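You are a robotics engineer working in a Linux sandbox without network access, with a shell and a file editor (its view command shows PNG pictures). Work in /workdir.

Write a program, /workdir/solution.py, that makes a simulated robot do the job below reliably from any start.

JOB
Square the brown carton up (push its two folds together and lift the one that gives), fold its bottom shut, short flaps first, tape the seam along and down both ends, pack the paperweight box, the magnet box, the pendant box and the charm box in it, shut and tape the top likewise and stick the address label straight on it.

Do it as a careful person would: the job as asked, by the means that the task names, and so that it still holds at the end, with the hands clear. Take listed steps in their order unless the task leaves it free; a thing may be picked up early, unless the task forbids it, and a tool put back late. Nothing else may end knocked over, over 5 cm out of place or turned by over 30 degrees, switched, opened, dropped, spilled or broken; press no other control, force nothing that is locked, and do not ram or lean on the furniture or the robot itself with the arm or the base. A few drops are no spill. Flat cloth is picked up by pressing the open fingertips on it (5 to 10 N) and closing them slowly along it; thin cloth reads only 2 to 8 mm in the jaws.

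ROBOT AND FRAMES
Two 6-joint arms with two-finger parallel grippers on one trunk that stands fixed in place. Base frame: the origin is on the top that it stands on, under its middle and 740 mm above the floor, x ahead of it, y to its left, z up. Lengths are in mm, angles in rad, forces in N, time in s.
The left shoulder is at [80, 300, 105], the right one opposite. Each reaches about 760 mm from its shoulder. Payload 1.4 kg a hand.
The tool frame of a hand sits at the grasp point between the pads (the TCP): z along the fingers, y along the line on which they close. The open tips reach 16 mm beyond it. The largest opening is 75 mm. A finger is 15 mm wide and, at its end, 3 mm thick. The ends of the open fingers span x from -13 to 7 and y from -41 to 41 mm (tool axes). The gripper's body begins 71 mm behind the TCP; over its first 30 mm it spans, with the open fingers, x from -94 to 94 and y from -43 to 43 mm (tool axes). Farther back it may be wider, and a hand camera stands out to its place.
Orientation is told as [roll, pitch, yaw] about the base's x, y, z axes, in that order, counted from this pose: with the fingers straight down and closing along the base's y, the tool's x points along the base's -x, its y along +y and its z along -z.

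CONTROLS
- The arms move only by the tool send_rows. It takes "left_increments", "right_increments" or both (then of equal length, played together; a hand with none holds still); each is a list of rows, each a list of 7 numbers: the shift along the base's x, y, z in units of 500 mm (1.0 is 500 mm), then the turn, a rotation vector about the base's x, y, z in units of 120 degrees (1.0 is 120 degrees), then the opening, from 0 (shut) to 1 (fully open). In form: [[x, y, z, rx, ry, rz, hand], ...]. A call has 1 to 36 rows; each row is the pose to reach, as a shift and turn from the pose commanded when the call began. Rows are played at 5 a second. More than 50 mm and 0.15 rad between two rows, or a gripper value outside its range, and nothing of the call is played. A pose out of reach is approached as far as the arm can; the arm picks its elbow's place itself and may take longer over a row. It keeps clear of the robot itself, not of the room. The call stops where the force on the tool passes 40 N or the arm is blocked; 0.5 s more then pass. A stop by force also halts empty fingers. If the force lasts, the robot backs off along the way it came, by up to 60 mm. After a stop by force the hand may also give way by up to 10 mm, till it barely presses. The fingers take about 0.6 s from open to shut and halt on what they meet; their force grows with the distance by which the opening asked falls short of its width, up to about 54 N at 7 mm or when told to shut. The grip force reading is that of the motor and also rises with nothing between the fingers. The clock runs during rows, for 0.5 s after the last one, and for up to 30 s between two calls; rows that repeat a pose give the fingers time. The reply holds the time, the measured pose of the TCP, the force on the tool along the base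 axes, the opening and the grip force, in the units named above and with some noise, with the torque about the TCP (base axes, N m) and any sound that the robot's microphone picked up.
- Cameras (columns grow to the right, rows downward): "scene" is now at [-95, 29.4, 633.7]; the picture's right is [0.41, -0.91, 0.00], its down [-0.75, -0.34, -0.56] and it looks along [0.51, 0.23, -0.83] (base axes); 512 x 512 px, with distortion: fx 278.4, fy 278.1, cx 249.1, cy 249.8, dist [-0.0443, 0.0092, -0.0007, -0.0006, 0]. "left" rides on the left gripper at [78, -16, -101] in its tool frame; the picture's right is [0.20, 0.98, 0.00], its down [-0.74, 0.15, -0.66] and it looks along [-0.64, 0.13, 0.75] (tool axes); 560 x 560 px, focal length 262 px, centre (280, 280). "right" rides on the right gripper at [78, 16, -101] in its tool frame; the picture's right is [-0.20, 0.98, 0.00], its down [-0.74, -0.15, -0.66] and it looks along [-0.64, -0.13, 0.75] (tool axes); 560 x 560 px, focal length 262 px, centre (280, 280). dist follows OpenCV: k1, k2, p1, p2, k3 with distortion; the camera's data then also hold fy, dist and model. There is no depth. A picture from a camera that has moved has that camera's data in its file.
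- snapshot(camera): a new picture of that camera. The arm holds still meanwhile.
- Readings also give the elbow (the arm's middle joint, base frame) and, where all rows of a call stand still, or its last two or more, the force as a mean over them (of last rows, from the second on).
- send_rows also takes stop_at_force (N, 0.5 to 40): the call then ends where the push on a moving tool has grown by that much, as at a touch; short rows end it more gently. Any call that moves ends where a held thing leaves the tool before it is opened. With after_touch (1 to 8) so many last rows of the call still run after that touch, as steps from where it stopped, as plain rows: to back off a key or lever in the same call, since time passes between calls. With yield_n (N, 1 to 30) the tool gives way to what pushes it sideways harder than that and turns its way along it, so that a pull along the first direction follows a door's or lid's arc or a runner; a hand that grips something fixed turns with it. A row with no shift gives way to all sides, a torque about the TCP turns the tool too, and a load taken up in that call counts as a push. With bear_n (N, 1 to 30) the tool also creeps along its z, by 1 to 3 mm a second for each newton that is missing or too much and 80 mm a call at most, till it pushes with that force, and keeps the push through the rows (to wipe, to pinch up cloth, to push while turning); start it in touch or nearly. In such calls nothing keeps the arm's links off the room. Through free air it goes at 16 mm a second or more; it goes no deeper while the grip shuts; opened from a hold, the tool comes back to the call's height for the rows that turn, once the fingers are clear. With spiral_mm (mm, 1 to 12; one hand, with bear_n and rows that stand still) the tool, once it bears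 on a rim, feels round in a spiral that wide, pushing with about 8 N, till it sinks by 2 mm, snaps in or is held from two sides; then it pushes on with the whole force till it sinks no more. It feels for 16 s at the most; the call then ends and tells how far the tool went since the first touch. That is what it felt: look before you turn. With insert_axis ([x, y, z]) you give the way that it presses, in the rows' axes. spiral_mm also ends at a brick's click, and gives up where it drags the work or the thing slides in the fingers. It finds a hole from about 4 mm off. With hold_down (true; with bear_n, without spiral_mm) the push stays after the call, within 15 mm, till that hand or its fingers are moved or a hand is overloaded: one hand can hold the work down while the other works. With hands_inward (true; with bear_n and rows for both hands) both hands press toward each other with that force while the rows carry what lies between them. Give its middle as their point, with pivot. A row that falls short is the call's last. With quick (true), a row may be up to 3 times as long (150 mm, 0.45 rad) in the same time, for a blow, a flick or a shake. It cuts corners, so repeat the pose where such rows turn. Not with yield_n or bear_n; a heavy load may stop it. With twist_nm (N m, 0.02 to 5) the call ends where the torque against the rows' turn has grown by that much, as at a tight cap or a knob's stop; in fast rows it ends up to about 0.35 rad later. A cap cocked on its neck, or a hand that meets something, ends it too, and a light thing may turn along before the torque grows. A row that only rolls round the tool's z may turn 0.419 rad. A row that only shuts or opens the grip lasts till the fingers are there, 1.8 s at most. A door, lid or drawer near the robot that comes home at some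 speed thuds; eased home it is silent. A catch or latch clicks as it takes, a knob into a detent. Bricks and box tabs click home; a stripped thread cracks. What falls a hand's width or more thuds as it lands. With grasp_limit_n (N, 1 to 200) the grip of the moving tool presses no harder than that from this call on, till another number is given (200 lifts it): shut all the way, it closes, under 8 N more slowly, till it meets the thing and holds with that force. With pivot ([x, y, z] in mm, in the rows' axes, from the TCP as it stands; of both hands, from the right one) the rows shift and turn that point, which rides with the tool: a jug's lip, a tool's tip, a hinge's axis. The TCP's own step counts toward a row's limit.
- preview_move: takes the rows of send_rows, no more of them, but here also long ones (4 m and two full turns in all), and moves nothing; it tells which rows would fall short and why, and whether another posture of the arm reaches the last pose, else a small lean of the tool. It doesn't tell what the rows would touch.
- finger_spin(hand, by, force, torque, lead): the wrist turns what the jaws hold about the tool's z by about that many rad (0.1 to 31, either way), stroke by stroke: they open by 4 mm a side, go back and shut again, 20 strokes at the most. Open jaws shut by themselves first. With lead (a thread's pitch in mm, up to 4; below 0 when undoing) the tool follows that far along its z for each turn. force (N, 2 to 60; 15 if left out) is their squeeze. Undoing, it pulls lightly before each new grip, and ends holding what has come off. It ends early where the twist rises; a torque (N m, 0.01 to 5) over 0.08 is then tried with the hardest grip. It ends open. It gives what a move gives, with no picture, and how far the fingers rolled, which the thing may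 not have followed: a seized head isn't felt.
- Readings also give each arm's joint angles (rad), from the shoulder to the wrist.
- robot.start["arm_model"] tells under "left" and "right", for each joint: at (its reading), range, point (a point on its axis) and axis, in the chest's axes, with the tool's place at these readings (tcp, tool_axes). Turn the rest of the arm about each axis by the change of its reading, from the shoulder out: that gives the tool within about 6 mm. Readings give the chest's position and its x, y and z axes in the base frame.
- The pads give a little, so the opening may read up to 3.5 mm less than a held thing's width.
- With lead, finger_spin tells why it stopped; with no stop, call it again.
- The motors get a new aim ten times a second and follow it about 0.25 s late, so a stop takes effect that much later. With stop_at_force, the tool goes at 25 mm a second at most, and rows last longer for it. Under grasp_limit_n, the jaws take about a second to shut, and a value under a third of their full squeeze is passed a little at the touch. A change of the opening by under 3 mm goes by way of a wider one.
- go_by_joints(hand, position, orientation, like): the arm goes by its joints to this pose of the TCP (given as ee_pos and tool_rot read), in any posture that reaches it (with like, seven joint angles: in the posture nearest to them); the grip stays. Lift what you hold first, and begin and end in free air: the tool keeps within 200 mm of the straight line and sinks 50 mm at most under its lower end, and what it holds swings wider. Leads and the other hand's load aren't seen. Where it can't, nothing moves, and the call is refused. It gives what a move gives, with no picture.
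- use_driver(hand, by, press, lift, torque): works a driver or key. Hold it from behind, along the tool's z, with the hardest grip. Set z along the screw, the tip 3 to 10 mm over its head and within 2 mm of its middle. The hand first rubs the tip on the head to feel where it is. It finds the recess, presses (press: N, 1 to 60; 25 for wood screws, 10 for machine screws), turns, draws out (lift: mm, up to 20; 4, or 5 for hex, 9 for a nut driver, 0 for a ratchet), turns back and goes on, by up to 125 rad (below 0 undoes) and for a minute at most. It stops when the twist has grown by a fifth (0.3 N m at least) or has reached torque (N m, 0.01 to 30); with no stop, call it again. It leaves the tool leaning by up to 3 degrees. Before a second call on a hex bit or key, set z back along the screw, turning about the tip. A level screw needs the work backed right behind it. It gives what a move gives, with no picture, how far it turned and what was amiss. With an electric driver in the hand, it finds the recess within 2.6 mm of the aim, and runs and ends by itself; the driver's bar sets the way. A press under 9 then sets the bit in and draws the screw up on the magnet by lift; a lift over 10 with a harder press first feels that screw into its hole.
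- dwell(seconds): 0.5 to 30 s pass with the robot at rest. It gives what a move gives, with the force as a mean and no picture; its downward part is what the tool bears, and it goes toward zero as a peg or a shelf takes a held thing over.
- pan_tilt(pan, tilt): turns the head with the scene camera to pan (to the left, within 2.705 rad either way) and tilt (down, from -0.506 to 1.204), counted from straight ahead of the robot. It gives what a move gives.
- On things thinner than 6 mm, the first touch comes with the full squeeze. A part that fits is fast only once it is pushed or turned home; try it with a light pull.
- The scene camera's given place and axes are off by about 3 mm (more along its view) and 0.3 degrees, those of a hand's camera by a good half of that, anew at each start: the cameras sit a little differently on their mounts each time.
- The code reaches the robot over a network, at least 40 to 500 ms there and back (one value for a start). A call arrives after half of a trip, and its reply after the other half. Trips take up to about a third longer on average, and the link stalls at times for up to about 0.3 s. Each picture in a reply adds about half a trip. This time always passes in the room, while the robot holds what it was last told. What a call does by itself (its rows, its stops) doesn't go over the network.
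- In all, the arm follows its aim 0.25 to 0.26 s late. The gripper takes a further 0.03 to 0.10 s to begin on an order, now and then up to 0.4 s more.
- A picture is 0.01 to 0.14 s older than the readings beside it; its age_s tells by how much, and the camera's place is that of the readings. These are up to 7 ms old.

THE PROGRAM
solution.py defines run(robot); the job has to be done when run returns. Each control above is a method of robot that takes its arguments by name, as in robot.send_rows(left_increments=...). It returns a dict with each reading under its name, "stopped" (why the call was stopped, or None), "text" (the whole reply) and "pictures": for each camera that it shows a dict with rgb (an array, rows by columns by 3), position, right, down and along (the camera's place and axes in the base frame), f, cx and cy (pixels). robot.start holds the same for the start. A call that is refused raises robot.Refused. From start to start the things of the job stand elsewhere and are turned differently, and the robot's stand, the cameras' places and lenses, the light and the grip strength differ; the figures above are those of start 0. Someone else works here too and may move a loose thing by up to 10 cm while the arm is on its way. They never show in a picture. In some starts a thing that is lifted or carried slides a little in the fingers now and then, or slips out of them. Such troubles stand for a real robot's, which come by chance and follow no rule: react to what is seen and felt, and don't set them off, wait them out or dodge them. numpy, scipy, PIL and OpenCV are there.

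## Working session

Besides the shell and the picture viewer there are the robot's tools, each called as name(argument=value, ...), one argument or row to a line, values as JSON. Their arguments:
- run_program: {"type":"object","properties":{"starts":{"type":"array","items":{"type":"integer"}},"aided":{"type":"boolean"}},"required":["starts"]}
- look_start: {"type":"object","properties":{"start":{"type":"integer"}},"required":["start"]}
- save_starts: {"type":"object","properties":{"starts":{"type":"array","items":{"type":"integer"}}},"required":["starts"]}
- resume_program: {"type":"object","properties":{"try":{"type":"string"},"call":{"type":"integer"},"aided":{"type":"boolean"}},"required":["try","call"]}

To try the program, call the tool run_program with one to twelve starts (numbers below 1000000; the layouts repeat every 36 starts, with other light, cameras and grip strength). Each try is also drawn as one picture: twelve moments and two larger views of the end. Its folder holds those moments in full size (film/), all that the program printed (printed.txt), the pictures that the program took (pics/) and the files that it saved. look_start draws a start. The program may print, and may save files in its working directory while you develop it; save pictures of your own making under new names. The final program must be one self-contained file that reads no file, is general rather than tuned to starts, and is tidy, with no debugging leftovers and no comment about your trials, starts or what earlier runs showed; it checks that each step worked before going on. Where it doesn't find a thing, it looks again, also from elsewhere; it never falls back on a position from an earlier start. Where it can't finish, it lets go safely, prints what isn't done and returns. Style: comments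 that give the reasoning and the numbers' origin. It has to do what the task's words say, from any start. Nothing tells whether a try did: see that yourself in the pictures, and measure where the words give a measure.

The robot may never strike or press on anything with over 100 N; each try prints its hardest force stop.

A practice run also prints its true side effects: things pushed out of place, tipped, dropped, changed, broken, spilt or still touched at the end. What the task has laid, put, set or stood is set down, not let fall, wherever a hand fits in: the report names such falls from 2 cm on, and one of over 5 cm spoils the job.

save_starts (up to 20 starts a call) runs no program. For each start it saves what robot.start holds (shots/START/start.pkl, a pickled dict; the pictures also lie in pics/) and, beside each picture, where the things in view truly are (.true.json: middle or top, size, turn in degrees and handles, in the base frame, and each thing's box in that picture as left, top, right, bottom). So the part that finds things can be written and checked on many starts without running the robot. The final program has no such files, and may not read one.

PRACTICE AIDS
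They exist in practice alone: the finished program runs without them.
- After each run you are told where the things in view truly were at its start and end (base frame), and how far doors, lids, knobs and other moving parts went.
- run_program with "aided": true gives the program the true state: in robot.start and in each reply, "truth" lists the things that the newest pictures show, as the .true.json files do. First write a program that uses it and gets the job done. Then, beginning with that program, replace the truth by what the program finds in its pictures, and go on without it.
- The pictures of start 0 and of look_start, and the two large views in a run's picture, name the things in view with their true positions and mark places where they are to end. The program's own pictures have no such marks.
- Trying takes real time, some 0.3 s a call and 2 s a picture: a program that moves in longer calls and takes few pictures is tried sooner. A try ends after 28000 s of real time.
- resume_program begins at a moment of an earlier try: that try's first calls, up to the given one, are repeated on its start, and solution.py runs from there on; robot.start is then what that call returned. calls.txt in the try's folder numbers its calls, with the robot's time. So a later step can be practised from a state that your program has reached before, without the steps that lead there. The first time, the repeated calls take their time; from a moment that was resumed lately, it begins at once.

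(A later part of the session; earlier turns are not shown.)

```bash
cd /workdir; cat src/b_sight.py src/c_things.py
```

```text
# ---------------------------------------------------------------- pictures

# A pixel's tint is log(red / green), log(blue / green), each less that of the table top in the same camera, which
# takes out the light and the camera's cast. A colour is a direction of tint in degrees, a tolerance, and the least
# and greatest strength; the least is about half that of the pure colour, so an outline falls where the edge is.
COLOURS = {'card': (-52, 20, .22, 9), 'wood': (-57, 25, .135, .31), 'floor': (-45, 40, .06, .16),
           'red': (-3, 17, .35, 9), 'roll': (-50, 24, .2, 9), 'paperweight box': (175, 35, .27, 9),
           'magnet box': (-32, 12, .42, 9), 'pendant box': (-97, 22, .33, 9), 'charm box': (105, 35, .24, 9)}
GOODS = tuple(name for name in COLOURS if name.endswith('box'))
CIRCLE = np.array([heading(a) for a in np.arange(20) * np.pi / 10])


class Picture:
    """A picture with its camera's place; balls cover the robot as it stood."""

    def __init__(self, camera, data, balls):
        self.camera, self.balls = camera, balls
        self.log = np.log(cv2.GaussianBlur(data['rgb'].astype(np.float32), (0, 0), .6) + 4)
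        self.given = np.array(data['position']), frame(data['along'], np.array(data['right']))
        self.position, self.axes = self.given
        self.focal, self.centre = vec(data['f'], data.get('fy', data['f'])), vec(data['cx'], data['cy'])
        self.distortion = np.array(data.get('dist', np.zeros(5)))
        self.table = np.zeros(3, np.float32)        # the table top's log colour

    def distorted(self, u):
        k1, k2, p1, p2, k3 = self.distortion
        x, y, r = u[..., :1], u[..., 1:], np.minimum((u * u).sum(-1, keepdims=True), 4)
        return u * (1 + r * (k1 + r * (k2 + r * k3)) + 2 * (p1 * y + p2 * x)) + r * vec(p2, p1)

    def pixels(self, points):
        d = (points - self.position) @ self.axes
        return self.centre + self.focal * self.distorted(np.clip(d[..., :2] / np.maximum(d[..., 2:], 1e-3), -4, 4))

    def onto(self, pixels, z):
        """Where the rays of these pixels come down to the height z (far off if they don't)."""
        seen = u = ((pixels - self.centre) / self.focal).reshape(-1, 2)
        for _ in range(4):
            u = u + seen - self.distorted(u)
        rays = np.c_[u, np.ones(len(u))] @ self.axes.T
        return self.position + rays * (self.position[2] - z) / np.maximum(-rays[:, 2:], 1e-3)

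    def sample(self, image, points):
        """The image's values at a grid of points; 0 where they are out of view."""
        u = (self.pixels(points) - .5).astype(np.float32)
        return cv2.remap(image.astype(np.float32), u[..., 0], u[..., 1], cv2.INTER_LINEAR)

    def mask(self, colour):
        """How far each pixel, from 0 to 1, is of a colour."""
        log = self.log - self.table
        red, blue, light = log[..., 0] - log[..., 1], log[..., 2] - log[..., 1], log[..., 1]
        strength = np.hypot(red, blue)
        if colour == 'table':
            return ((strength < .06) & (abs(light) < .4)).astype(np.float32)
        if colour == 'dark':
            return ((strength < .25) & (light < -.5)).astype(np.float32)
        if colour == 'white':       # paper is lighter than the table by 0.25 and bluer by 0.04; its print is closed over
            white = (strength < .15) & (light + 2 * blue > .17)
            return cv2.morphologyEx(white.astype(np.float32), cv2.MORPH_CLOSE, np.ones((3, 3)))
        hue, tolerance, least, most = COLOURS[colour]
        right = (abs(wrap(np.arctan2(blue, red) - hue * DEG)) < tolerance * DEG) & (strength < most)
        mask = right * np.clip((strength / least - .75) * 2, 0, 1)
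        return np.maximum(mask, holes(mask)) if colour in (*GOODS, 'card') else mask        # an emblem, a label, the goods inside

    def cover(self, parts):
        """The pixels that these convex parts cover."""
        image = np.zeros(self.log.shape[:2], np.uint8)
        for part in parts:
            if ((part - self.position) @ self.axes[:, 2]).min() > 5:
                cv2.fillConvexPoly(image, cv2.convexHull(self.pixels(part).astype(np.int32)), 1)
        return image

    def robot(self):
        """The pixels that the robot may hide; what rides with the camera needs no margin."""
        away = np.linalg.norm(self.balls[:, :3] - self.position, axis=1)
        return self.cover(b[:3] + (b[3] + 8 * (d > 180)) * CIRCLE @ frame(b[:3] - self.position, vec(.3, .5, .8)).T
                          for b, d in zip(self.balls, away) if d > b[3] + 20)


def holes(mask):
    return ndimage.binary_fill_holes(mask > .5) & (mask <= .5)


def grid(x0, x1, y0, y1, z, cell):
    """Points on a level plane, x by rows and y by columns."""
    x, y = np.meshgrid(np.arange(x0, x1, cell), np.arange(y0, y1, cell), indexing='ij')
    return np.dstack([x, y, 0 * x + z])


class View:
    """The surroundings of a shape in one picture, in cells of about cell mm, for comparing outlines."""

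    def __init__(self, picture, mask, hidden, parts, cell):
        self.picture, points = picture, np.vstack(parts)
        per_mm = picture.focal[0] / norm(points.mean(0) - picture.position)
        u, margin = picture.pixels(points), (12 + 5 * cell) * per_mm
        self.corner = np.clip(u.min(0) - margin, 0, mask.shape[0] - 8).astype(int)
        end = np.clip(u.max(0) + margin, self.corner + 8, mask.shape[0]).astype(int)
        self.size = np.maximum((end - self.corner) / max(cell * per_mm, 1), 4).astype(int)
        self.scale = self.size / (end - self.corner)
        window = np.s_[self.corner[1]:end[1], self.corner[0]:end[0]]
        self.mask, self.known = (cv2.resize(a[window].astype(np.float32), tuple(self.size), interpolation=cv2.INTER_AREA)
                                 for a in (mask, np.maximum(1 - hidden, mask)))

    def draw(self, parts):
        image = np.zeros(4 * self.size[::-1], np.uint8)         # four times as fine, for parts of a cell
        for part in parts:
            u = (self.picture.pixels(part) - self.corner) * self.scale * 4 - .5
            cv2.fillConvexPoly(image, cv2.convexHull((u * 16).astype(np.int32)), 255, shift=4)
        return cv2.resize(image, tuple(self.size), interpolation=cv2.INTER_AREA) / np.float32(255)

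    def misfit(self, parts):
        return cv2.GaussianBlur(self.draw(parts) * self.known - self.mask, (0, 0), 1.1).ravel()

    def overlap(self, parts):
        """Cells that both the shape and the colour cover, and those that either does near the shape."""
        drawn = self.draw(parts)
        near = cv2.dilate(drawn, np.ones((9, 9))) > 0
        return vec(np.minimum(drawn * self.known, self.mask).sum(), np.maximum(drawn * self.known, self.mask)[near].sum())


def fit(pictures, colour, shape, guess, steps, others=(), cells=(12, 5, 2), trust=0):
    """The numbers for which shape(numbers), a list of convex parts, best covers a colour, and the share of overlap.
    Each of steps moves the outline by about 1 mm. The robot and the other parts given may hide some of it; where
    they hide nearly all, the share tends to trust."""
    x, steps = np.array(guess, float), np.array(steps, float)
    layers = [(p, p.mask(colour) * (1 - p.cover(others)), p.robot() | p.cover(others)) for p in pictures]
    for cell in cells:
        for _ in range(10):
            views = [View(*layer, shape(x), cell) for layer in layers]

            def misfit(at):
                parts = shape(at)
                return np.concatenate([v.misfit(parts) for v in views])

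            now = misfit(x)
            slopes = np.column_stack([misfit(x + d / 2) - misfit(x - d / 2) for d in np.diag(steps * cell)])
            change = np.clip(np.linalg.solve(slopes.T @ slopes + .15 * np.eye(len(x)), -slopes.T @ now), -2.5, 2.5)
            x += change * steps * cell
            if abs(change).max() < .12:
                break
    both, either = sum(v.overlap(shape(x)) for v in views)
    return x, (both + 40 * trust) / (either + 10 + 30 * trust)


def search(pictures, z, layers, within):
    """The places and headings at which patterns, drawn round the origin, best match their colours at the height z.
    Layers holds for each colour its convex parts and those that cover them."""
    cell, half = 5, 48
    points, maps = grid(*within, z, cell), []
    for colour, _, _ in layers:
        masks = [(p, p.mask(colour)) for p in pictures]
        votes = sum(p.sample(2 * m - np.maximum(1 - p.robot(), m), points) for p, m in masks)
        maps.append(np.pad(np.clip(votes, -1, 1), half))
    yaws, scores = np.arange(60) * np.pi / 30, []
    for yaw in yaws:
        score = 0
        for votes, (_, parts, covers) in zip(maps, layers):
            pattern = np.zeros((2 * half + 1,) * 2, np.float32)
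            for part, value in [(p, 1) for p in parts] + [(p, 0) for p in covers]:
                u = (part @ turn(yaw * UP).T)[:, 1::-1] / cell + half
                cv2.fillConvexPoly(pattern, cv2.convexHull(u.round().astype(np.int32)), value)
            rim = cv2.dilate(pattern, np.ones((7, 7))) - pattern        # there the colour must end
            score = score + cv2.matchTemplate(votes, pattern - rim / 2, cv2.TM_CCORR) / pattern.sum()
        scores.append(score)
    scores, found = np.array(scores), []
    for _ in range(3):
        k, i, j = np.unravel_index(scores.argmax(), scores.shape)
        found.append(vec(*points[i, j, :2], yaws[k]))
        scores[:, max(i - 10, 0):i + 11, max(j - 10, 0):j + 11] = -9       # the next lies at least 50 mm away
    return found


# ---------------------------------------------------------------- the cameras, and the arms' true place

LANDMARK_HEIGHT = {**dict.fromkeys(GOODS, 48), 'hub': 54}


def landmarks(picture):
    """The pixels of the goods' emblems and of the tape roll's hub. Each is a hole in another colour, and so is
    wholly in view if it is found at all. Its middle is taken on its own level, not in the slanted picture."""
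    found = {}
    for name, z in LANDMARK_HEIGHT.items():
        hue, tolerance, least, _ = COLOURS['roll' if name == 'hub' else name]
        log = picture.log - picture.table
        red, blue = log[..., 0] - log[..., 1], log[..., 2] - log[..., 1]
        outer = (abs(wrap(np.arctan2(blue, red) - hue * DEG)) < tolerance * DEG) & (np.hypot(red, blue) > least)
        inner = picture.mask('red') > .5 if name == 'hub' else (np.hypot(red, blue) < .2) & (log[..., 1] > 0)
        labels, _ = ndimage.label(holes(outer))
        for k, window in enumerate(ndimage.find_objects(labels), 1):
            hole = labels[window] == k
            if hole.sum() < 12 or inner[window][hole].mean() < .4:
                continue
            points = picture.onto(np.argwhere(hole)[:, ::-1] + vec(window[1].start, window[0].start) + .5, z)
            depth = (points - picture.position) @ picture.axes[:, 2]
            area = depth ** 3 / picture.focal.prod() / (picture.position[2] - z)        # of each pixel, on that level
            middle = area @ points / area.sum()
            usual = 4400 if name == 'hub' else 650      # mm2: a disc 75 mm across; a star or a round figure
            if abs(np.log(area.sum() / usual)) < (.4 if name == 'hub' else 1.1) and middle[0] > 20 and depth.max() < 1200:
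                found[name] = picture.pixels(middle)
    return found


class Eyes:
    """Takes pictures, and finds how far the cameras and the joints are from where they are read."""

    def __init__(self, arms):
        self.arms, self.pan = arms, None
        self.error = {c: np.zeros(6) for c in ('scene', *HANDS)}        # shift and turn of each camera on its mount
        self.tables = {c: [] for c in self.error}
        self.mount = {}
        for h in HANDS:
            p, R = chain(h, arms.joints(h))[:2]
            position, axes = Picture(h, arms.reply['pictures'][h], None).given
            self.mount[h] = (position - p) @ R, R.T @ axes

    def turn_head(self, pan):
        if pan != self.pan:
            self.arms.call('pan_tilt', pan=float(pan), tilt=.95)        # that tilt looks at the middle of the table
            self.pan = pan

    def look(self, camera):
        data = self.arms.robot.snapshot(camera=camera)['pictures'][camera]
        picture = Picture(camera, data, np.vstack([self.arms.balls(h, self.arms.joints(h)) for h in HANDS]))
        if camera in HANDS:
            R = picture.axes @ self.mount[camera][1].T
            picture.joints = joints_for(camera, picture.position - R @ self.mount[camera][0] + self.arms.shift[camera], R)[0]
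        self.place(picture)
        points = grid(-40, 380, -340, 340, 0, 6)        # the arms stand on the table, so it spans this much
        seen = picture.sample(picture.log, points)[picture.sample(1 - picture.robot(), points) > .99]
        grey = seen[(np.hypot(*(seen[:, ::2] - seen[:, 1:2]).T) < .18) & (seen[:, 1] > 4.4)]
        if len(grey) > 250:
            self.tables[camera].append(np.median(grey, 0))
        picture.table = np.median(self.tables[camera] or self.tables['scene'], 0)
        return picture

    def place(self, picture, error=None, offset=None, shift=0.):
        """Sets a picture's camera where it truly was."""
        error = self.error[picture.camera] if error is None else error
        position, axes = picture.given
        if picture.camera in HANDS:
            offset = self.arms.offset[picture.camera] if offset is None else offset
            p, R = chain(picture.camera, picture.joints + offset)[:2]
            position, axes = p + shift + R @ self.mount[picture.camera][0], R @ self.mount[picture.camera][1]
        picture.position, picture.axes = position + axes @ error[:3], axes @ turn(error[3:])

    def look_round(self):
        pictures = []
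        for pan in (-.75, .75, 0):
            self.turn_head(pan)
            pictures.append(self.look('scene'))
        return pictures

    def viewpoints(self, hand, target, count, chance):
        """Poses, as unlike as chance makes them, in which a hand's camera sees a target beyond the fingertips."""
        arms, found = self.arms, []
        sight = frame(vec(-.35, 0, .94), X)             # in the tool frame: the upper half of the picture
        nearest = max(170, norm(target - BASE[hand]) - 480)
        fixed = arms.fixed_balls(hand)
        for _ in range(4000):
            toward = unit(chance.normal(size=3) - 1.2 * UP)
            aim = Aim(target - toward * chance.uniform(nearest, nearest + 170),
                      frame(toward, chance.normal(size=3)) @ sight.T, 75., at=self.mount[hand][0])
            q, margin = joints_for(hand, aim.p - aim.R @ aim.at, aim.R)
            if toward[2] < -.4 and margin > .12 and aim.p[2] < 480 and arms.clearances(hand, q, fixed, 75).min() > 30:
                found.append((q, aim))
                if len(found) == count:
                    break
        return found

    def tour(self, hand, targets):
        """Pictures of the targets from many postures of an arm, the nearer target twice as often."""
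        arms, chance, pictures = self.arms, np.random.default_rng(1), []
        near, far = sorted(targets, key=lambda t: norm(t - BASE[hand] * vec(1, .4, 1)))
        poses = self.viewpoints(hand, near, 9, chance) + self.viewpoints(hand, far, 5, chance)
        while poses:
            poses.sort(key=lambda pose: norm((pose[0] - arms.sent[hand]) * vec(3, 2, 2, 1, 1, 1)))
            try:
                arms.travel(**{hand: poses.pop(0)[1]})
            except Trouble:
                continue
            pictures.append(self.look(hand))
        return pictures

    def adjust(self, pictures):
        """Fits the landmarks' places, the cameras' errors, the joints' offsets and a shift of each arm's foot to
        the pictures. Each unknown is counted in its usual size: 3 mm and 0.3 degrees for the head's camera, half
        that for a hand's, 0.7 degrees for the big joints and 2 for the wrist's.
        At the home posture the readings are true to 3 mm along the table, which ties the shift to the offsets."""
        seen, home = [(p, landmarks(p)) for p in pictures], self.arms.home
        rough = {n: np.median([p.onto(f[n], z)[0] for p, f in seen if n in f], 0)
                 for n, z in LANDMARK_HEIGHT.items() if any(n in f for _, f in seen)}
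        seen = [(p, {n: u for n, u in f.items() if norm(p.onto(u, rough[n][2])[0] - rough[n]) < 130}) for p, f in seen]
        camera_size, joint_size = vec(3, 3, 3, .3 * DEG, .3 * DEG, .3 * DEG), vec(.7, .7, .7, 2, 2, 2) * DEG

        def unpack(x):
            errors = {'scene': (x[:6] * camera_size,)}
            for h, y in zip(HANDS, (x[6:21], x[21:36])):
                moved = chain(h, home[h] + y[6:12] * joint_size)[0] - chain(h, home[h])[0]
                errors[h] = y[:6] * camera_size * .6, y[6:12] * joint_size, (3 * y[12:] - moved) * vec(1, 1, 0) + y[14] * UP
            return errors, {n: p + d * vec(100, 100, 1) for (n, p), d in zip(rough.items(), x[36:].reshape(-1, 3))}

        def misses(x):
            errors, places = unpack(x)
            for p, _ in seen:
                self.place(p, *errors[p.camera])
            return np.concatenate([p.pixels(places[n]) - u for p, f in seen for n, u in f.items()])

        x = np.zeros(36 + 3 * len(rough))
        for trusted in (30, 6, 2):      # pixels; a greater miss, as of a thing moved meanwhile, counts ever less
            x = optimize.least_squares(lambda x: np.r_[trusted * np.arctan(misses(x) / trusted) / 1.2, x], x,
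                                       max_nfev=12, ftol=1e-3).x
        check(np.median(abs(misses(x))) < 1.5, 'the pictures do not agree with the readings of the arms')
        errors = unpack(x)[0]
        self.error = {c: e[0] for c, e in errors.items()}
        for h in HANDS:
            self.arms.set_offset(h, *errors[h][1:])


# ---------------------------------------------------------------- the things

# Sizes are measured on the things. A pose is x, y and a heading, followed by whatever else of the thing can change.
LONG, SHORT, FLAP = 203., 143., 70.         # the carton from hinge to hinge, and a flap
BODY, CARD = 104., 4.                       # its height when shut, and the thickness of the card
FLAT, OPEN = 339., 241.                     # from fold to fold when flat; its height with the flaps of both ends open


def at(pose, x=0., y=0., z=0.):
    """A point given in the axes of a pose."""
    return vec(pose[0], pose[1], z) + x * heading(pose[2]) + y * heading(pose[2] + np.pi / 2)


def flat_shape(pose):
    """The flat carton, heading from the fold that stays down to the one that gives; its bottom flaps lie to the right."""
    return [slab(pose, pose[2], FLAT, OPEN, 0, 11)]


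def tube_shape(pose):
    """The opened carton on its front wall, heading as when flat; then the angle to which the short walls have risen."""
    x, z = (SHORT + CARD) * np.cos(pose[3]), (SHORT + CARD) * np.sin(pose[3])
    return [np.array([at(pose, s * (LONG + CARD) / 2 + t * x, y, t * z)
                      for s in (-1, 1) for t in (0, 1) for y in (-OPEN / 2, OPEN / 2)])]


def box_shape(pose, top):
    """The upright carton, heading along its seam; then how far the upper flaps are folded (the long ones on the left
    and the right, and the short ones), and how far it is out of square."""
    parts = [slab((0, 0), 0, 201, 141, 0, top)]         # as they look: the corners are rounded, the flaps cut back
    for s, long_angle in zip((1, -1), pose[3:5]):
        parts.append(np.array([(x, s * (70.5 - r * np.sin(long_angle)), top - 2 + r * np.cos(long_angle))
                               for x in (-96, 96) for r in (0, 73)]))
        parts.append(np.array([(s * (100.5 - r * np.sin(pose[5])), y, top - 5 + r * np.cos(pose[5]))
                               for y in (-67, 67) for r in (0, 75)]))
    return [at(pose) + part @ np.array([heading(pose[2]), heading(pose[2] + np.pi / 2 + pose[6]), UP]) for part in parts]


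def good_shape(pose):
    """One of the goods; then the height of what it stands on."""
    return [slab(pose, pose[2], 54, 54, pose[3], pose[3] + 40)]


def board_shape(pose):
    return [slab(pose, pose[2], 200, 200, 0, 8)]


# The tape gun lies on its side and heads toward its roller. Its red parts are the handle and the hub of the roll.
GUN_RED = [slab((-88, -18), 0, 130, 20, 17, 41), vec(37, 8.5, 54) + 37.5 * CIRCLE]
GUN_ROLL = np.vstack([vec(37, 8.5, z) + 54 * CIRCLE for z in (4, 54)])
GUN_GRIP, GUN_ROLLER, ROLLER_RADIUS = vec(-40, -18, 29), vec(141, -50, 29), 12.5


def gun_shape(pose, parts=GUN_RED):
    return [at(pose) + part @ turn(pose[2] * UP).T for part in parts]


def gun_bulk(pose):
    return gun_shape(pose, GUN_RED + [GUN_ROLL, slab((125, -35), 0, 58, 56, 2, 56)])


LABEL_LENGTH, LABEL_WIDTH, FEEDER_TOP = 114., 76., 75.


def label_shape(pose, z=FEEDER_TOP):
    """The label, heading toward the end that stands out over the feeder."""
    return [slab(pose, pose[2], LABEL_LENGTH, LABEL_WIDTH, z, z + .3)]


def feeder_shape(pose):
    return [slab(at(pose, -26), pose[2], 118, 120, 0, FEEDER_TOP)]


def label_bulk(pose):
    return label_shape(pose) + feeder_shape(pose)


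class Kind:
    """How a thing is recognised: the colour and shape that are compared, the change of each of the pose's numbers
    that moves its outline by 1 mm, the turn after which it looks the same, and all that it fills."""

    def __init__(self, colour, shape, steps, symmetry, bulk=None, least=.7, cells=(12, 5, 2)):
        self.colour, self.shape, self.steps, self.symmetry = colour, shape, (1, 1, *steps), symmetry
        self.bulk, self.least, self.cells = bulk or (lambda pose: [np.vstack(shape(pose))]), least, cells


ON_FLAPS = BODY + FLAP
KINDS = {'flat': Kind('card', flat_shape, (.006,), np.pi, least=.8),
         'tube': Kind('card', tube_shape, (.006, .008), np.pi, least=.85),
         'upturned': Kind('card', lambda pose: box_shape(pose, ON_FLAPS), (.008, .02, .02, .02, .012), np.pi, least=.85),
         'upright': Kind('card', lambda pose: box_shape(pose, BODY), (.008, .02, .02, .02, .012), np.pi, least=.85),
         'gun': Kind('red', gun_shape, (.008,), 2 * np.pi, gun_bulk, least=.55),
         'label': Kind('white', label_shape, (.02,), 2 * np.pi, label_bulk, least=.55, cells=(8, 4, 2)),
         'board': Kind('wood', board_shape, (.008,), np.pi / 2, least=.55),
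         **{name: Kind(name, good_shape, (.03, 0), np.pi / 2, least=.5, cells=(8, 4, 2)) for name in GOODS}}


def table_edges(pictures):
    """The table's front, right and left edge: where, going outward, grey gives way to the floor's beige."""
    points = grid(0, 800, -1000, 1000, 0, 5)
    votes = np.clip(sum(p.sample((p.mask('table') - 2 * p.mask('floor')) * (1 - p.robot()), points) for p in pictures), -2, 1)
    front = 5 * np.cumsum(votes[:, 130:270].sum(1)).argmax()
    across = votes[:front // 5].sum(0)
    return front, -5 * np.cumsum(across[200::-1]).argmax(), 5 * np.cumsum(across[200:]).argmax()


def slot_side(pictures, pose):
    """1 if the flat carton heads as its pose says, -1 if the other way. The slots between the flaps of its upper
    layer are dark lines that lie 30 mm from the middle, toward the fold that stays down."""
    depth = np.zeros(2)
    for p in pictures:
        light, known = p.log[..., 1], (1 - p.robot())
        for k, side in enumerate((-30, 30)):
            for y in (-85, 85):
                points = np.array([[at(pose, side + dx, y + dy, 10) for dx in range(-16, 17)] for dy in range(-24, 25, 3)])
                if p.sample(known, points).min() > .99:
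                    profile = p.sample(light, points).mean(0)
                    depth[k] = max(depth[k], min(profile[:6].mean(), profile[-6:].mean()) - profile.min())
    return 1 if depth[0] >= depth[1] else -1
```

```bash
cd /workdir; cat dev/drv.py dev/plan.py dev/mock.py dev/ck.py dev/ed.py dev/v.py; cat dev/sm.sh dev/lg.sh
```

```text
"""driver for the full program in the simulator: logs moves and looks against the truth, writes checkpoints"""
from hx import *
import dv
def where(): return '.'.join([f'{x.name}:{x.lineno}' for x in traceback.extract_stack() if '/src/' in x.filename and 'a_core' not in x.filename and 'g_run' not in x.filename][-1:])
def true_carton(T):
    ths=[T[k]['now'] if k!='back wall' else 180-T[k]['now'] for k in('left wall','right wall','back wall') if k in T]
    if not ths: return 'no truth'
    th=ths[0]*DEG; s=71.5*vec(-np.cos(th),np.sin(th),0); M=[];P=[]
    PARTS={'brown carton':('centre',-s),'back wall':('centre',s),'left wall':('centre',101.5*X),'right wall':('centre',-101.5*X)}
    for e,z in(('top',UP),('bottom',-UP)):
        PARTS.update({f'front {e} flap':('pivot',-s+50*z),f'back {e} flap':('pivot',s+50*z),f'left {e} flap':('pivot',101.5*X+47*z),f'right {e} flap':('pivot',-101.5*X+47*z)})
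    for k,(key,m) in PARTS.items():
        if k in T: M.append(m); P.append(T[k][key])
    if len(M)<3: return 'no truth'
    M=np.array(M,float);P=np.array(P,float)
    R=Rotation.align_vectors(P-P.mean(0),M-M.mean(0))[0].as_matrix(); C=P.mean(0)-R@M.mean(0)
    return f'{C.round()} a={angle_of(R[:,0])/DEG:.0f} ez={np.round(R[:,2]*100)} th={th/DEG:.0f} '+' '.join(''.join(x[0] for x in k.split()[:2])+f"={t['now']:.0f}" for k,t in sorted(T.items()) if 'flap' in k and abs(t['now'])>2)
TRUE={'gun':'red tape gun','label':'address label','board':'goods board'}
def truth_of(b,name):
    T=b.arms.robot.fresh
    if name=='carton': return true_carton(T)
    t=T.get(TRUE.get(name,name)); return t and f"{t['centre']} {t['yaw']} tilt {t['tilt']}"
def failure():
    e=sys.exc_info()[1]; return ' '.join(f'{x.name}:{x.lineno}' for x in traceback.extract_tb(e.__traceback__) if '/src/' in x.filename)+f' {type(e).__name__}: {e}'+('' if isinstance(e,Trouble) else traceback.format_exc()[-600:])
def fmt(p): return f'{p[:2].round()} {(p[2:]/DEG).round() if len(p)!=4 or p[3]<4 else (p[2]/DEG).round()}'
LABEL_LOOKS=True; BENCH=[]; done=set()
def inspect_far(b):
    top,a,e,n=b.box(); target=top+103*e-25*UP; rng=np.random.default_rng(3)
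    V=[((v[1].p-target)@e/norm(v[1].p-target),h,v[1]) for h in HANDS for v in b.eyes.viewpoints(h,target,40,rng)]
    c,h,aim=max(V,key=lambda v:v[0])
    try:
        b.arms.travel(**{h:aim}); b.eyes.look(h); print('   FARLOOK',b.arms.robot.n,h,round(c,2)); b.arms.travel(**PARK); b.look('scene',top); print('   NEARLOOK',b.arms.robot.n)
    except Trouble as t: print('   FARLOOK failed',t)
def instrument():
    record(); move=Arms.move; see=Bench.see; match=Bench.match
    def m(s,left=None,right=None,**k):
        n0=len(s.sounds); move(s,left,right,**k); out=[]
        for h,w in zip(HANDS,(left,right)):
            if w is not None:
                a=s.aim[h]; p=s.point(h,a.at); out.append(f'{h[0].upper()} {p.round()} off{(p-a.p).round()} {norm(turn_of(s.axes(h)@a.R.T))/DEG:.0f}d F{s.force(h).round()} g{s.gap(h):.0f}'.replace('.','').replace('  ',' ').replace('[ ','['))
        if not any(x.name=='tour' for x in traceback.extract_stack()): print(f'{s.robot.n} {s.reply["time"]:.0f}s',where(),*out)
        if LABEL_LOOKS and where().startswith('stick_label') and (s.aim['left'].gap<20) and s.aim['left'].p[2]>120 and s.aim['left'].p[1]<380:
            key=where()
            if key not in done:
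                done.add(key); b=BENCH[0]; b.look('scene',s.aim['left'].p); b.eyes.look('left'); print('   LABEL',s.robot.n,truth_of(b,'label'),s.robot.fresh.get('address label',{}).get('foot_top_z'))
    def mt(s,name,pictures,guess,trust=0):
        r=match(s,name,pictures,guess,trust); s.last_overlap=r[1]
        if trust: print(f'{s.arms.robot.n} CONFIRM',name,fmt(r[0]),f'ov {r[1]:.2f} was',fmt(guess))
        return r
    def se(s,name,*c):
        r=see(s,name,*c); print(f'{s.arms.robot.n} SEE',where(),name,fmt(r),f'ov {s.last_overlap:.2f} | true',truth_of(s,name)); return r
    Arms.move=m; Bench.see=se; Bench.match=mt
def save(b,i):
    b.arms.call('dwell',seconds=.5); r=b.arms.robot; b.arms.robot=None; rep=b.arms.reply; b.arms.reply={k:v for k,v in rep.items() if k not in('pictures','truth')}
    pickle.dump((b,i,r.n,r.T,dict(BASE)),open(f'ck_{rep["time"]:.1f}.pkl','wb')); b.arms.robot=r
    print('CHECKPOINT before step',i,STEPS[i][0] if i<len(STEPS) else 'end','call',r.n,'t',rep['time'],'cpu',round(time.process_time()))
def load(robot):
    t=robot.start['time']; C=[]
    for f in sorted(glob.glob('/workdir/runs/*/ck_*.pkl'),reverse=True):
        try: tt=float(os.path.basename(f)[3:-4])
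        except ValueError: continue
        if abs(tt-t)<1.5:
            c=pickle.load(open(f,'rb')); C.append((abs(tt-t)+sum(norm(vec(*c[0].arms.reply[h+'_ee_pos'])-robot.start[h+'_ee_pos']) for h in HANDS),f,c))
    d,f,(b,i,n,T,base)=min(C,key=lambda c:round(c[0],1)); print('resumed',f,d); BASE.update(base)
    fresh=Bench.__new__(Bench); b.arms.robot=Spy(robot,n,T)
    return b,i
def drive(robot,upto=99,retry=False,extra=None):
    sys.stdout=open('log.txt','w',buffering=1); instrument()
    b,first=load(robot) if robot.start['time']>1 else (Bench(Spy(robot)),0)
    BENCH.append(b)
    try:
        if extra: return extra(b)
        if retry:
            def wrapped(i,f):
                def g(b):
                    if i>first and i not in seen: save(b,i)
                    seen.add(i); print('==== STEP',i,STEPS[i][0])
                    try: f(b)
                    except Exception: print('FAILED',failure()); raise
                    if i==0:
                        for k,p in b.pose.items(): b.arms.robot.fresh=b.arms.robot.T; print('  ',k,fmt(p),'|',truth_of(b,k))
                    if f is tape: inspect_far(b)
                    if f is stick_label: b.look('scene',b.box()[0]); print('   LABELEND',b.arms.robot.n,truth_of(b,'label'),'|',true_carton(b.arms.robot.fresh))
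                return g
            seen=set(); work(b,[(n,wrapped(i,f)) for i,(n,f) in list(enumerate(STEPS))[first:upto]])
        else:
            for i in range(first,min(upto,len(STEPS))):
                print('==== STEP',i,STEPS[i][0]); STEPS[i][1](b)
                if i==0:
                    for k,p in b.pose.items(): b.arms.robot.fresh=b.arms.robot.T; print('  ',k,fmt(p),'|',truth_of(b,k))
                save(b,i+1)
    except Exception:
        print('FAILED',failure())
    for c in ('scene','left','right'):
        b.eyes.look(c)
        if c=='scene': print('END',true_carton(b.arms.robot.fresh))
"""planning mock: perfect tracking, things are where they are thought to be; reports clearances per step"""
import sys; sys.path.insert(0,'/workdir/dev')
import dv; from dv import *
import json
def layout(s):
    T={}
    for f in sorted(glob.glob(f'/workdir/shots/{s}/pics/*.true.json'))+sorted(glob.glob(f'/workdir/shots/{s+36}/pics/*.true.json')):
        J=json.load(open(f)); J=J if isinstance(J,list) else J['things']
        for t in J: T.setdefault(t['name'].replace('brown carton ',''),t)
    for d in glob.glob(f'/workdir/runs/080_start{s}'):
        with open(d+'/looks.pkl','rb') as fh:
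            try:
                while True: A=pickle.load(fh)['all']
            except EOFError: pass
        for k,t in A.items(): T.setdefault(k,t)
    P={}; g=lambda k,d=0: vec(*T[k]['centre'][:2],T[k]['yaw']*DEG+d)
    t=T['inside']; a=t['yaw']*DEG; P['carton']=np.r_[(vec(*t['top'][:2],0)-45.5*heading(a-np.pi/2)+70*heading(a))[:2],a]
    P['gun']=g('red tape gun'); P['label']=g('address label',-np.pi/2)
    for n in GOODS: P[n]=g(n)
    P['board']=g('goods board') if 'goods board' in T else np.mean([P[n] for n in GOODS],0)
    y=P['gun'][1]; table=(max(395,5*int((P['gun'][0]+200)/5)),)+((-365,920) if y>300 else (-770,520) if y>50 else (-925,375))
    return P,table
class Fake:
    class Refused(Exception): pass
    def __init__(s,n):
        s.start=pickle.load(open(f'/workdir/shots/{n}/start.pkl','rb')); s.r={k:v for k,v in s.start.items() if k not in('pictures',)}; s.r['time']=0; s.n=0
        s.pose={h:(vec(*s.r[h+'_ee_pos']),Rotation.from_euler('xyz',s.r[h+'_tool_rot']).as_matrix()@POINTING_DOWN) for h in HANDS}
    def send_rows(s,**k):
        for h in HANDS:
            if h+'_increments' in k:
                r=np.array(k[h+'_increments'][-1]); p,R=s.pose[h]; p,R=s.pose[h]=p+500*r[:3],turn(r[3:6]*120*DEG)@R
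                s.r[h+'_ee_pos']=list(p); s.r[h+'_tool_rot']=Rotation.from_matrix(R@POINTING_DOWN).as_euler('xyz'); s.r[h+'_gripper_width']=max(75*r[6],2); n=len(k[h+'_increments'])
        s.r['time']+=n/5+.8; s.n+=1; return dict(s.r,text='heard: rip' ,stopped=None)
def mock(n,verbose=False,upto=99):
    dv.STIFFNESS[:]=1e12; b=Bench(Fake(n)); P,b.table=layout(n); worst={}
    def chk(c,what):
        if not c and ('slide' in what or 'into place' in what): raise Trouble(what)
    dv.check=chk; dv.gun_slip=lambda b:np.zeros(4); b.see=lambda name,*c,**k:b.pose[name]; b.confirm=lambda *a,**k:None
    for k,p in P.items(): b.note(k,p)
    play=b.arms.play
    def spy(rows):
        A=b.arms; fn=[f.name for f in traceback.extract_stack() if '/src/' in f.filename and 'a_core' not in f.filename]; tr=any(f.name=='travel' for f in traceback.extract_stack())
        names=['table','behind','fixed','self','column']+list(A.blocks); N=len(next(iter(rows.values())))
        for i in list(range(N-1,-1,-2)):
            for h in rows:
                o=HANDS[h=='left']; q,g=rows[h][i]; fx=np.vstack([MAST_BALLS,A.balls(o,*(rows[o][i] if o in rows else (A.sent[o],)))])
                c=dict(zip(names,A.clearances(h,q,fx,g))); c['limit']=200*min((q-LOW).min(),(HIGH-q).min()); B=A.balls(h,q,g)
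                c['table']=(B[len(A.held[h])+10:-3,2]-B[len(A.held[h])+10:-3,3]).min()
                for k,v in c.items():
                    if not tr and (k=='carton' or (k in GOODS+('board',) and fn[-1] in('drag','pick_up','pack_one')) or (k=='gun' and 'gun' in ''.join(fn)) or (k=='label' and fn[-1]=='stick_label')): continue
                    key=(fn[-1]+'*'*tr,h[0],k[:5]); worst[key]=min(worst.get(key,99),v)
        play(rows)
    b.arms.play=spy; b.arms.travel(**PARK) if 0 else None
    b.arms.move(**{h:b.arms.aim[h].but(50*UP) for h in HANDS}) if 0 else None
    b.arms.play=play; b.arms.move(**PARK,by_joints=True); b.arms.play=spy; out=[]; t0=time.process_time()
    for i,(name,f) in enumerate(STEPS[1:upto],1):
        worst.clear(); err=''
        try: f(b)
        except Trouble as e: err=' !!'+[x.name for x in traceback.extract_tb(e.__traceback__) if 'a_core' not in x.filename][-1]+': '+str(e)
        bad=' '.join(f'{k[0]}.{k[1]}.{k[2]}={v:.0f}' for k,v in worst.items() if v<LIM)
        if verbose: print(i,f.__name__,round(b.arms.reply['time']),b.arms.robot.n,round(time.process_time()-t0),b.pose['carton'][:2].round(),bad,err)
        elif bad or err: out.append(f'[{i}] {bad}{err}')
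        if err: break
    if not verbose: print(n,*out,flush=True)
    return b
LIM=float(os.environ.get('LIM',8))
if __name__=='__main__':
    S=[int(x) for x in sys.argv[1:]]
    for n in S: mock(n,len(S)==1,int(os.environ.get('UPTO',99)))
"""dry run of solution.py with a perfectly tracking robot and frozen truth: catches reach/syntax errors"""
import sys,os,re; sys.path.insert(0,'/workdir/dev')
import dv; from dv import *
src=open('/workdir/solution.py').read()
class Fake:
    class Refused(Exception): pass
    def __init__(s):
        m=re.search(r"begin\(robot,\w+,\((\d+),'(\w+)'\)",src)
        st=pickle.load(open(glob.glob(f'/workdir/runs/{int(m[1]):03d}_*/ck_{m[2]}.pkl')[0],'rb'))
        s.r=dict(st['reply']); s.truth=list(st['_T'].values()); s.pose={h:chain(h,st['sent'][h]-st.get('offset',dict(left=0,right=0))[h])[:2] for h in HANDS}; s.start=s.rep()
    def rep(s,**k): return dict(s.r,text='',stopped=None,truth=s.truth,**k)
    def set(s,h,p,R): s.pose[h]=p,R; s.r[h+'_ee_pos']=list(p); s.r[h+'_tool_rot']=Rotation.from_matrix(R@POINTING_DOWN).as_euler('xyz')
    def send_rows(s,**k):
        for h in HANDS:
            if h+'_increments' in k:
                r=np.array(k[h+'_increments'][-1]); p,R=s.pose[h]; s.set(h,p+500*r[:3],turn(r[3:6]*120*DEG)@R); s.r[h+'_gripper_width']=75*r[6]; n=len(k[h+'_increments'])
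        s.r['time']+=n/5+.8; return s.rep()
    def snapshot(s,camera): return s.rep(pictures={camera:None})
    def __getattr__(s,n): return lambda **k:s.rep()
if len(sys.argv)>1:
    import ex2; D=eval('dict('+sys.argv[1]+')')
    def tb(b,**k):
        v=D.get(sys._getframe(1).f_code.co_name,list(D.values())[0]); return vec(*v[:3]),frame(-UP if v[2]>100 else UP,heading(v[3]*DEG))
    for m in list(sys.modules.values()):
        if getattr(m,'true_box',None): m.true_box=tb
os.makedirs('/tmp/mock',exist_ok=True); os.chdir('/tmp/mock'); g={}; exec(compile(src,'solution.py','exec'),g); g['run'](Fake())
sys.stdout=sys.__stdout__; t=open('log.txt').read(); i=t.find('Traceback'); print('MOCK',t[i:][-700:] if i>=0 else 'ok '+t[-150:])
import sys; sys.path.insert(0,'/workdir/dev')
from drv import *
import dv
def ckp(run,start,step):
    for f in glob.glob(f'/workdir/runs/{run:03d}_start{start}/ck_*.pkl'):
        c=pickle.load(open(f,'rb'))
        if c[1]==step: BASE.update(c[4]); return c[0]
"""tiny exact-replace helper: from ed import *; R(file, old, new)"""
import glob
def R(f,old,new,n=1):
    p=glob.glob(f'/workdir/src/{f}*.py')[0] if len(f)==1 else f; s=open(p).read()
    assert s.count(old)==n,(f,s.count(old),old); open(p,'w').write(s.replace(old,new))
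"""v.py RUN START call[,call..] [crop] : pictures of those calls with the fitted/true outlines"""
import sys; sys.path.insert(0,'/workdir/dev')
from drv import *
def get(run,start,calls):
    d=f'/workdir/runs/{int(run):03d}_start{start}'; L=looks(d,lambda m:m['n'] in calls); return L
def crop(p,parts,im,z,pad=25):
    u=p.pixels(np.vstack(parts))*z; a=np.maximum(u.min(0)-pad*z,0).astype(int); b=(u.max(0)+pad*z).astype(int); s=max(b-a); return im[a[1]:a[1]+s,a[0]:a[0]+s].copy()
if __name__=='__main__':
    run,start,calls=sys.argv[1:4]; L=get(run,start,[int(c) for c in calls.split(',')])
    ims=[p.rgb if p.camera!='scene' or len(sys.argv)>4 else p.rgb[90:400,95:405].copy() for p in L]
    sheet(ims,cols=3,size=500,names=[f'{p.n} {p.camera}' for p in L])
#!/bin/bash
# sm.sh RUN : one summary per start
for d in $(ls -d /workdir/runs/$(printf %03d $1)_start* | sort -t t -k3 -n); do echo "## $(basename $d) $(grep CHECKPOINT $d/log.txt | awk '{printf "%s:%s ",$4,$(NF-4)}')"; grep -E "FAILED|^END|>>" $d/log.txt | grep -v -E "heard: (rip|snap)" | cut -c1-${W:-220}; done
#!/bin/bash
# lg.sh RUN START [FROMSTEP] [TOSTEP] : log section
f=$(ls -d /workdir/runs/$(printf %03d $1)_start$2)/log.txt
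awk -v a=${3:-0} -v b=${4:-99} '/^==== STEP/{s=$3} s>=a&&s<=b' $f | cut -c1-${W:-200}
```

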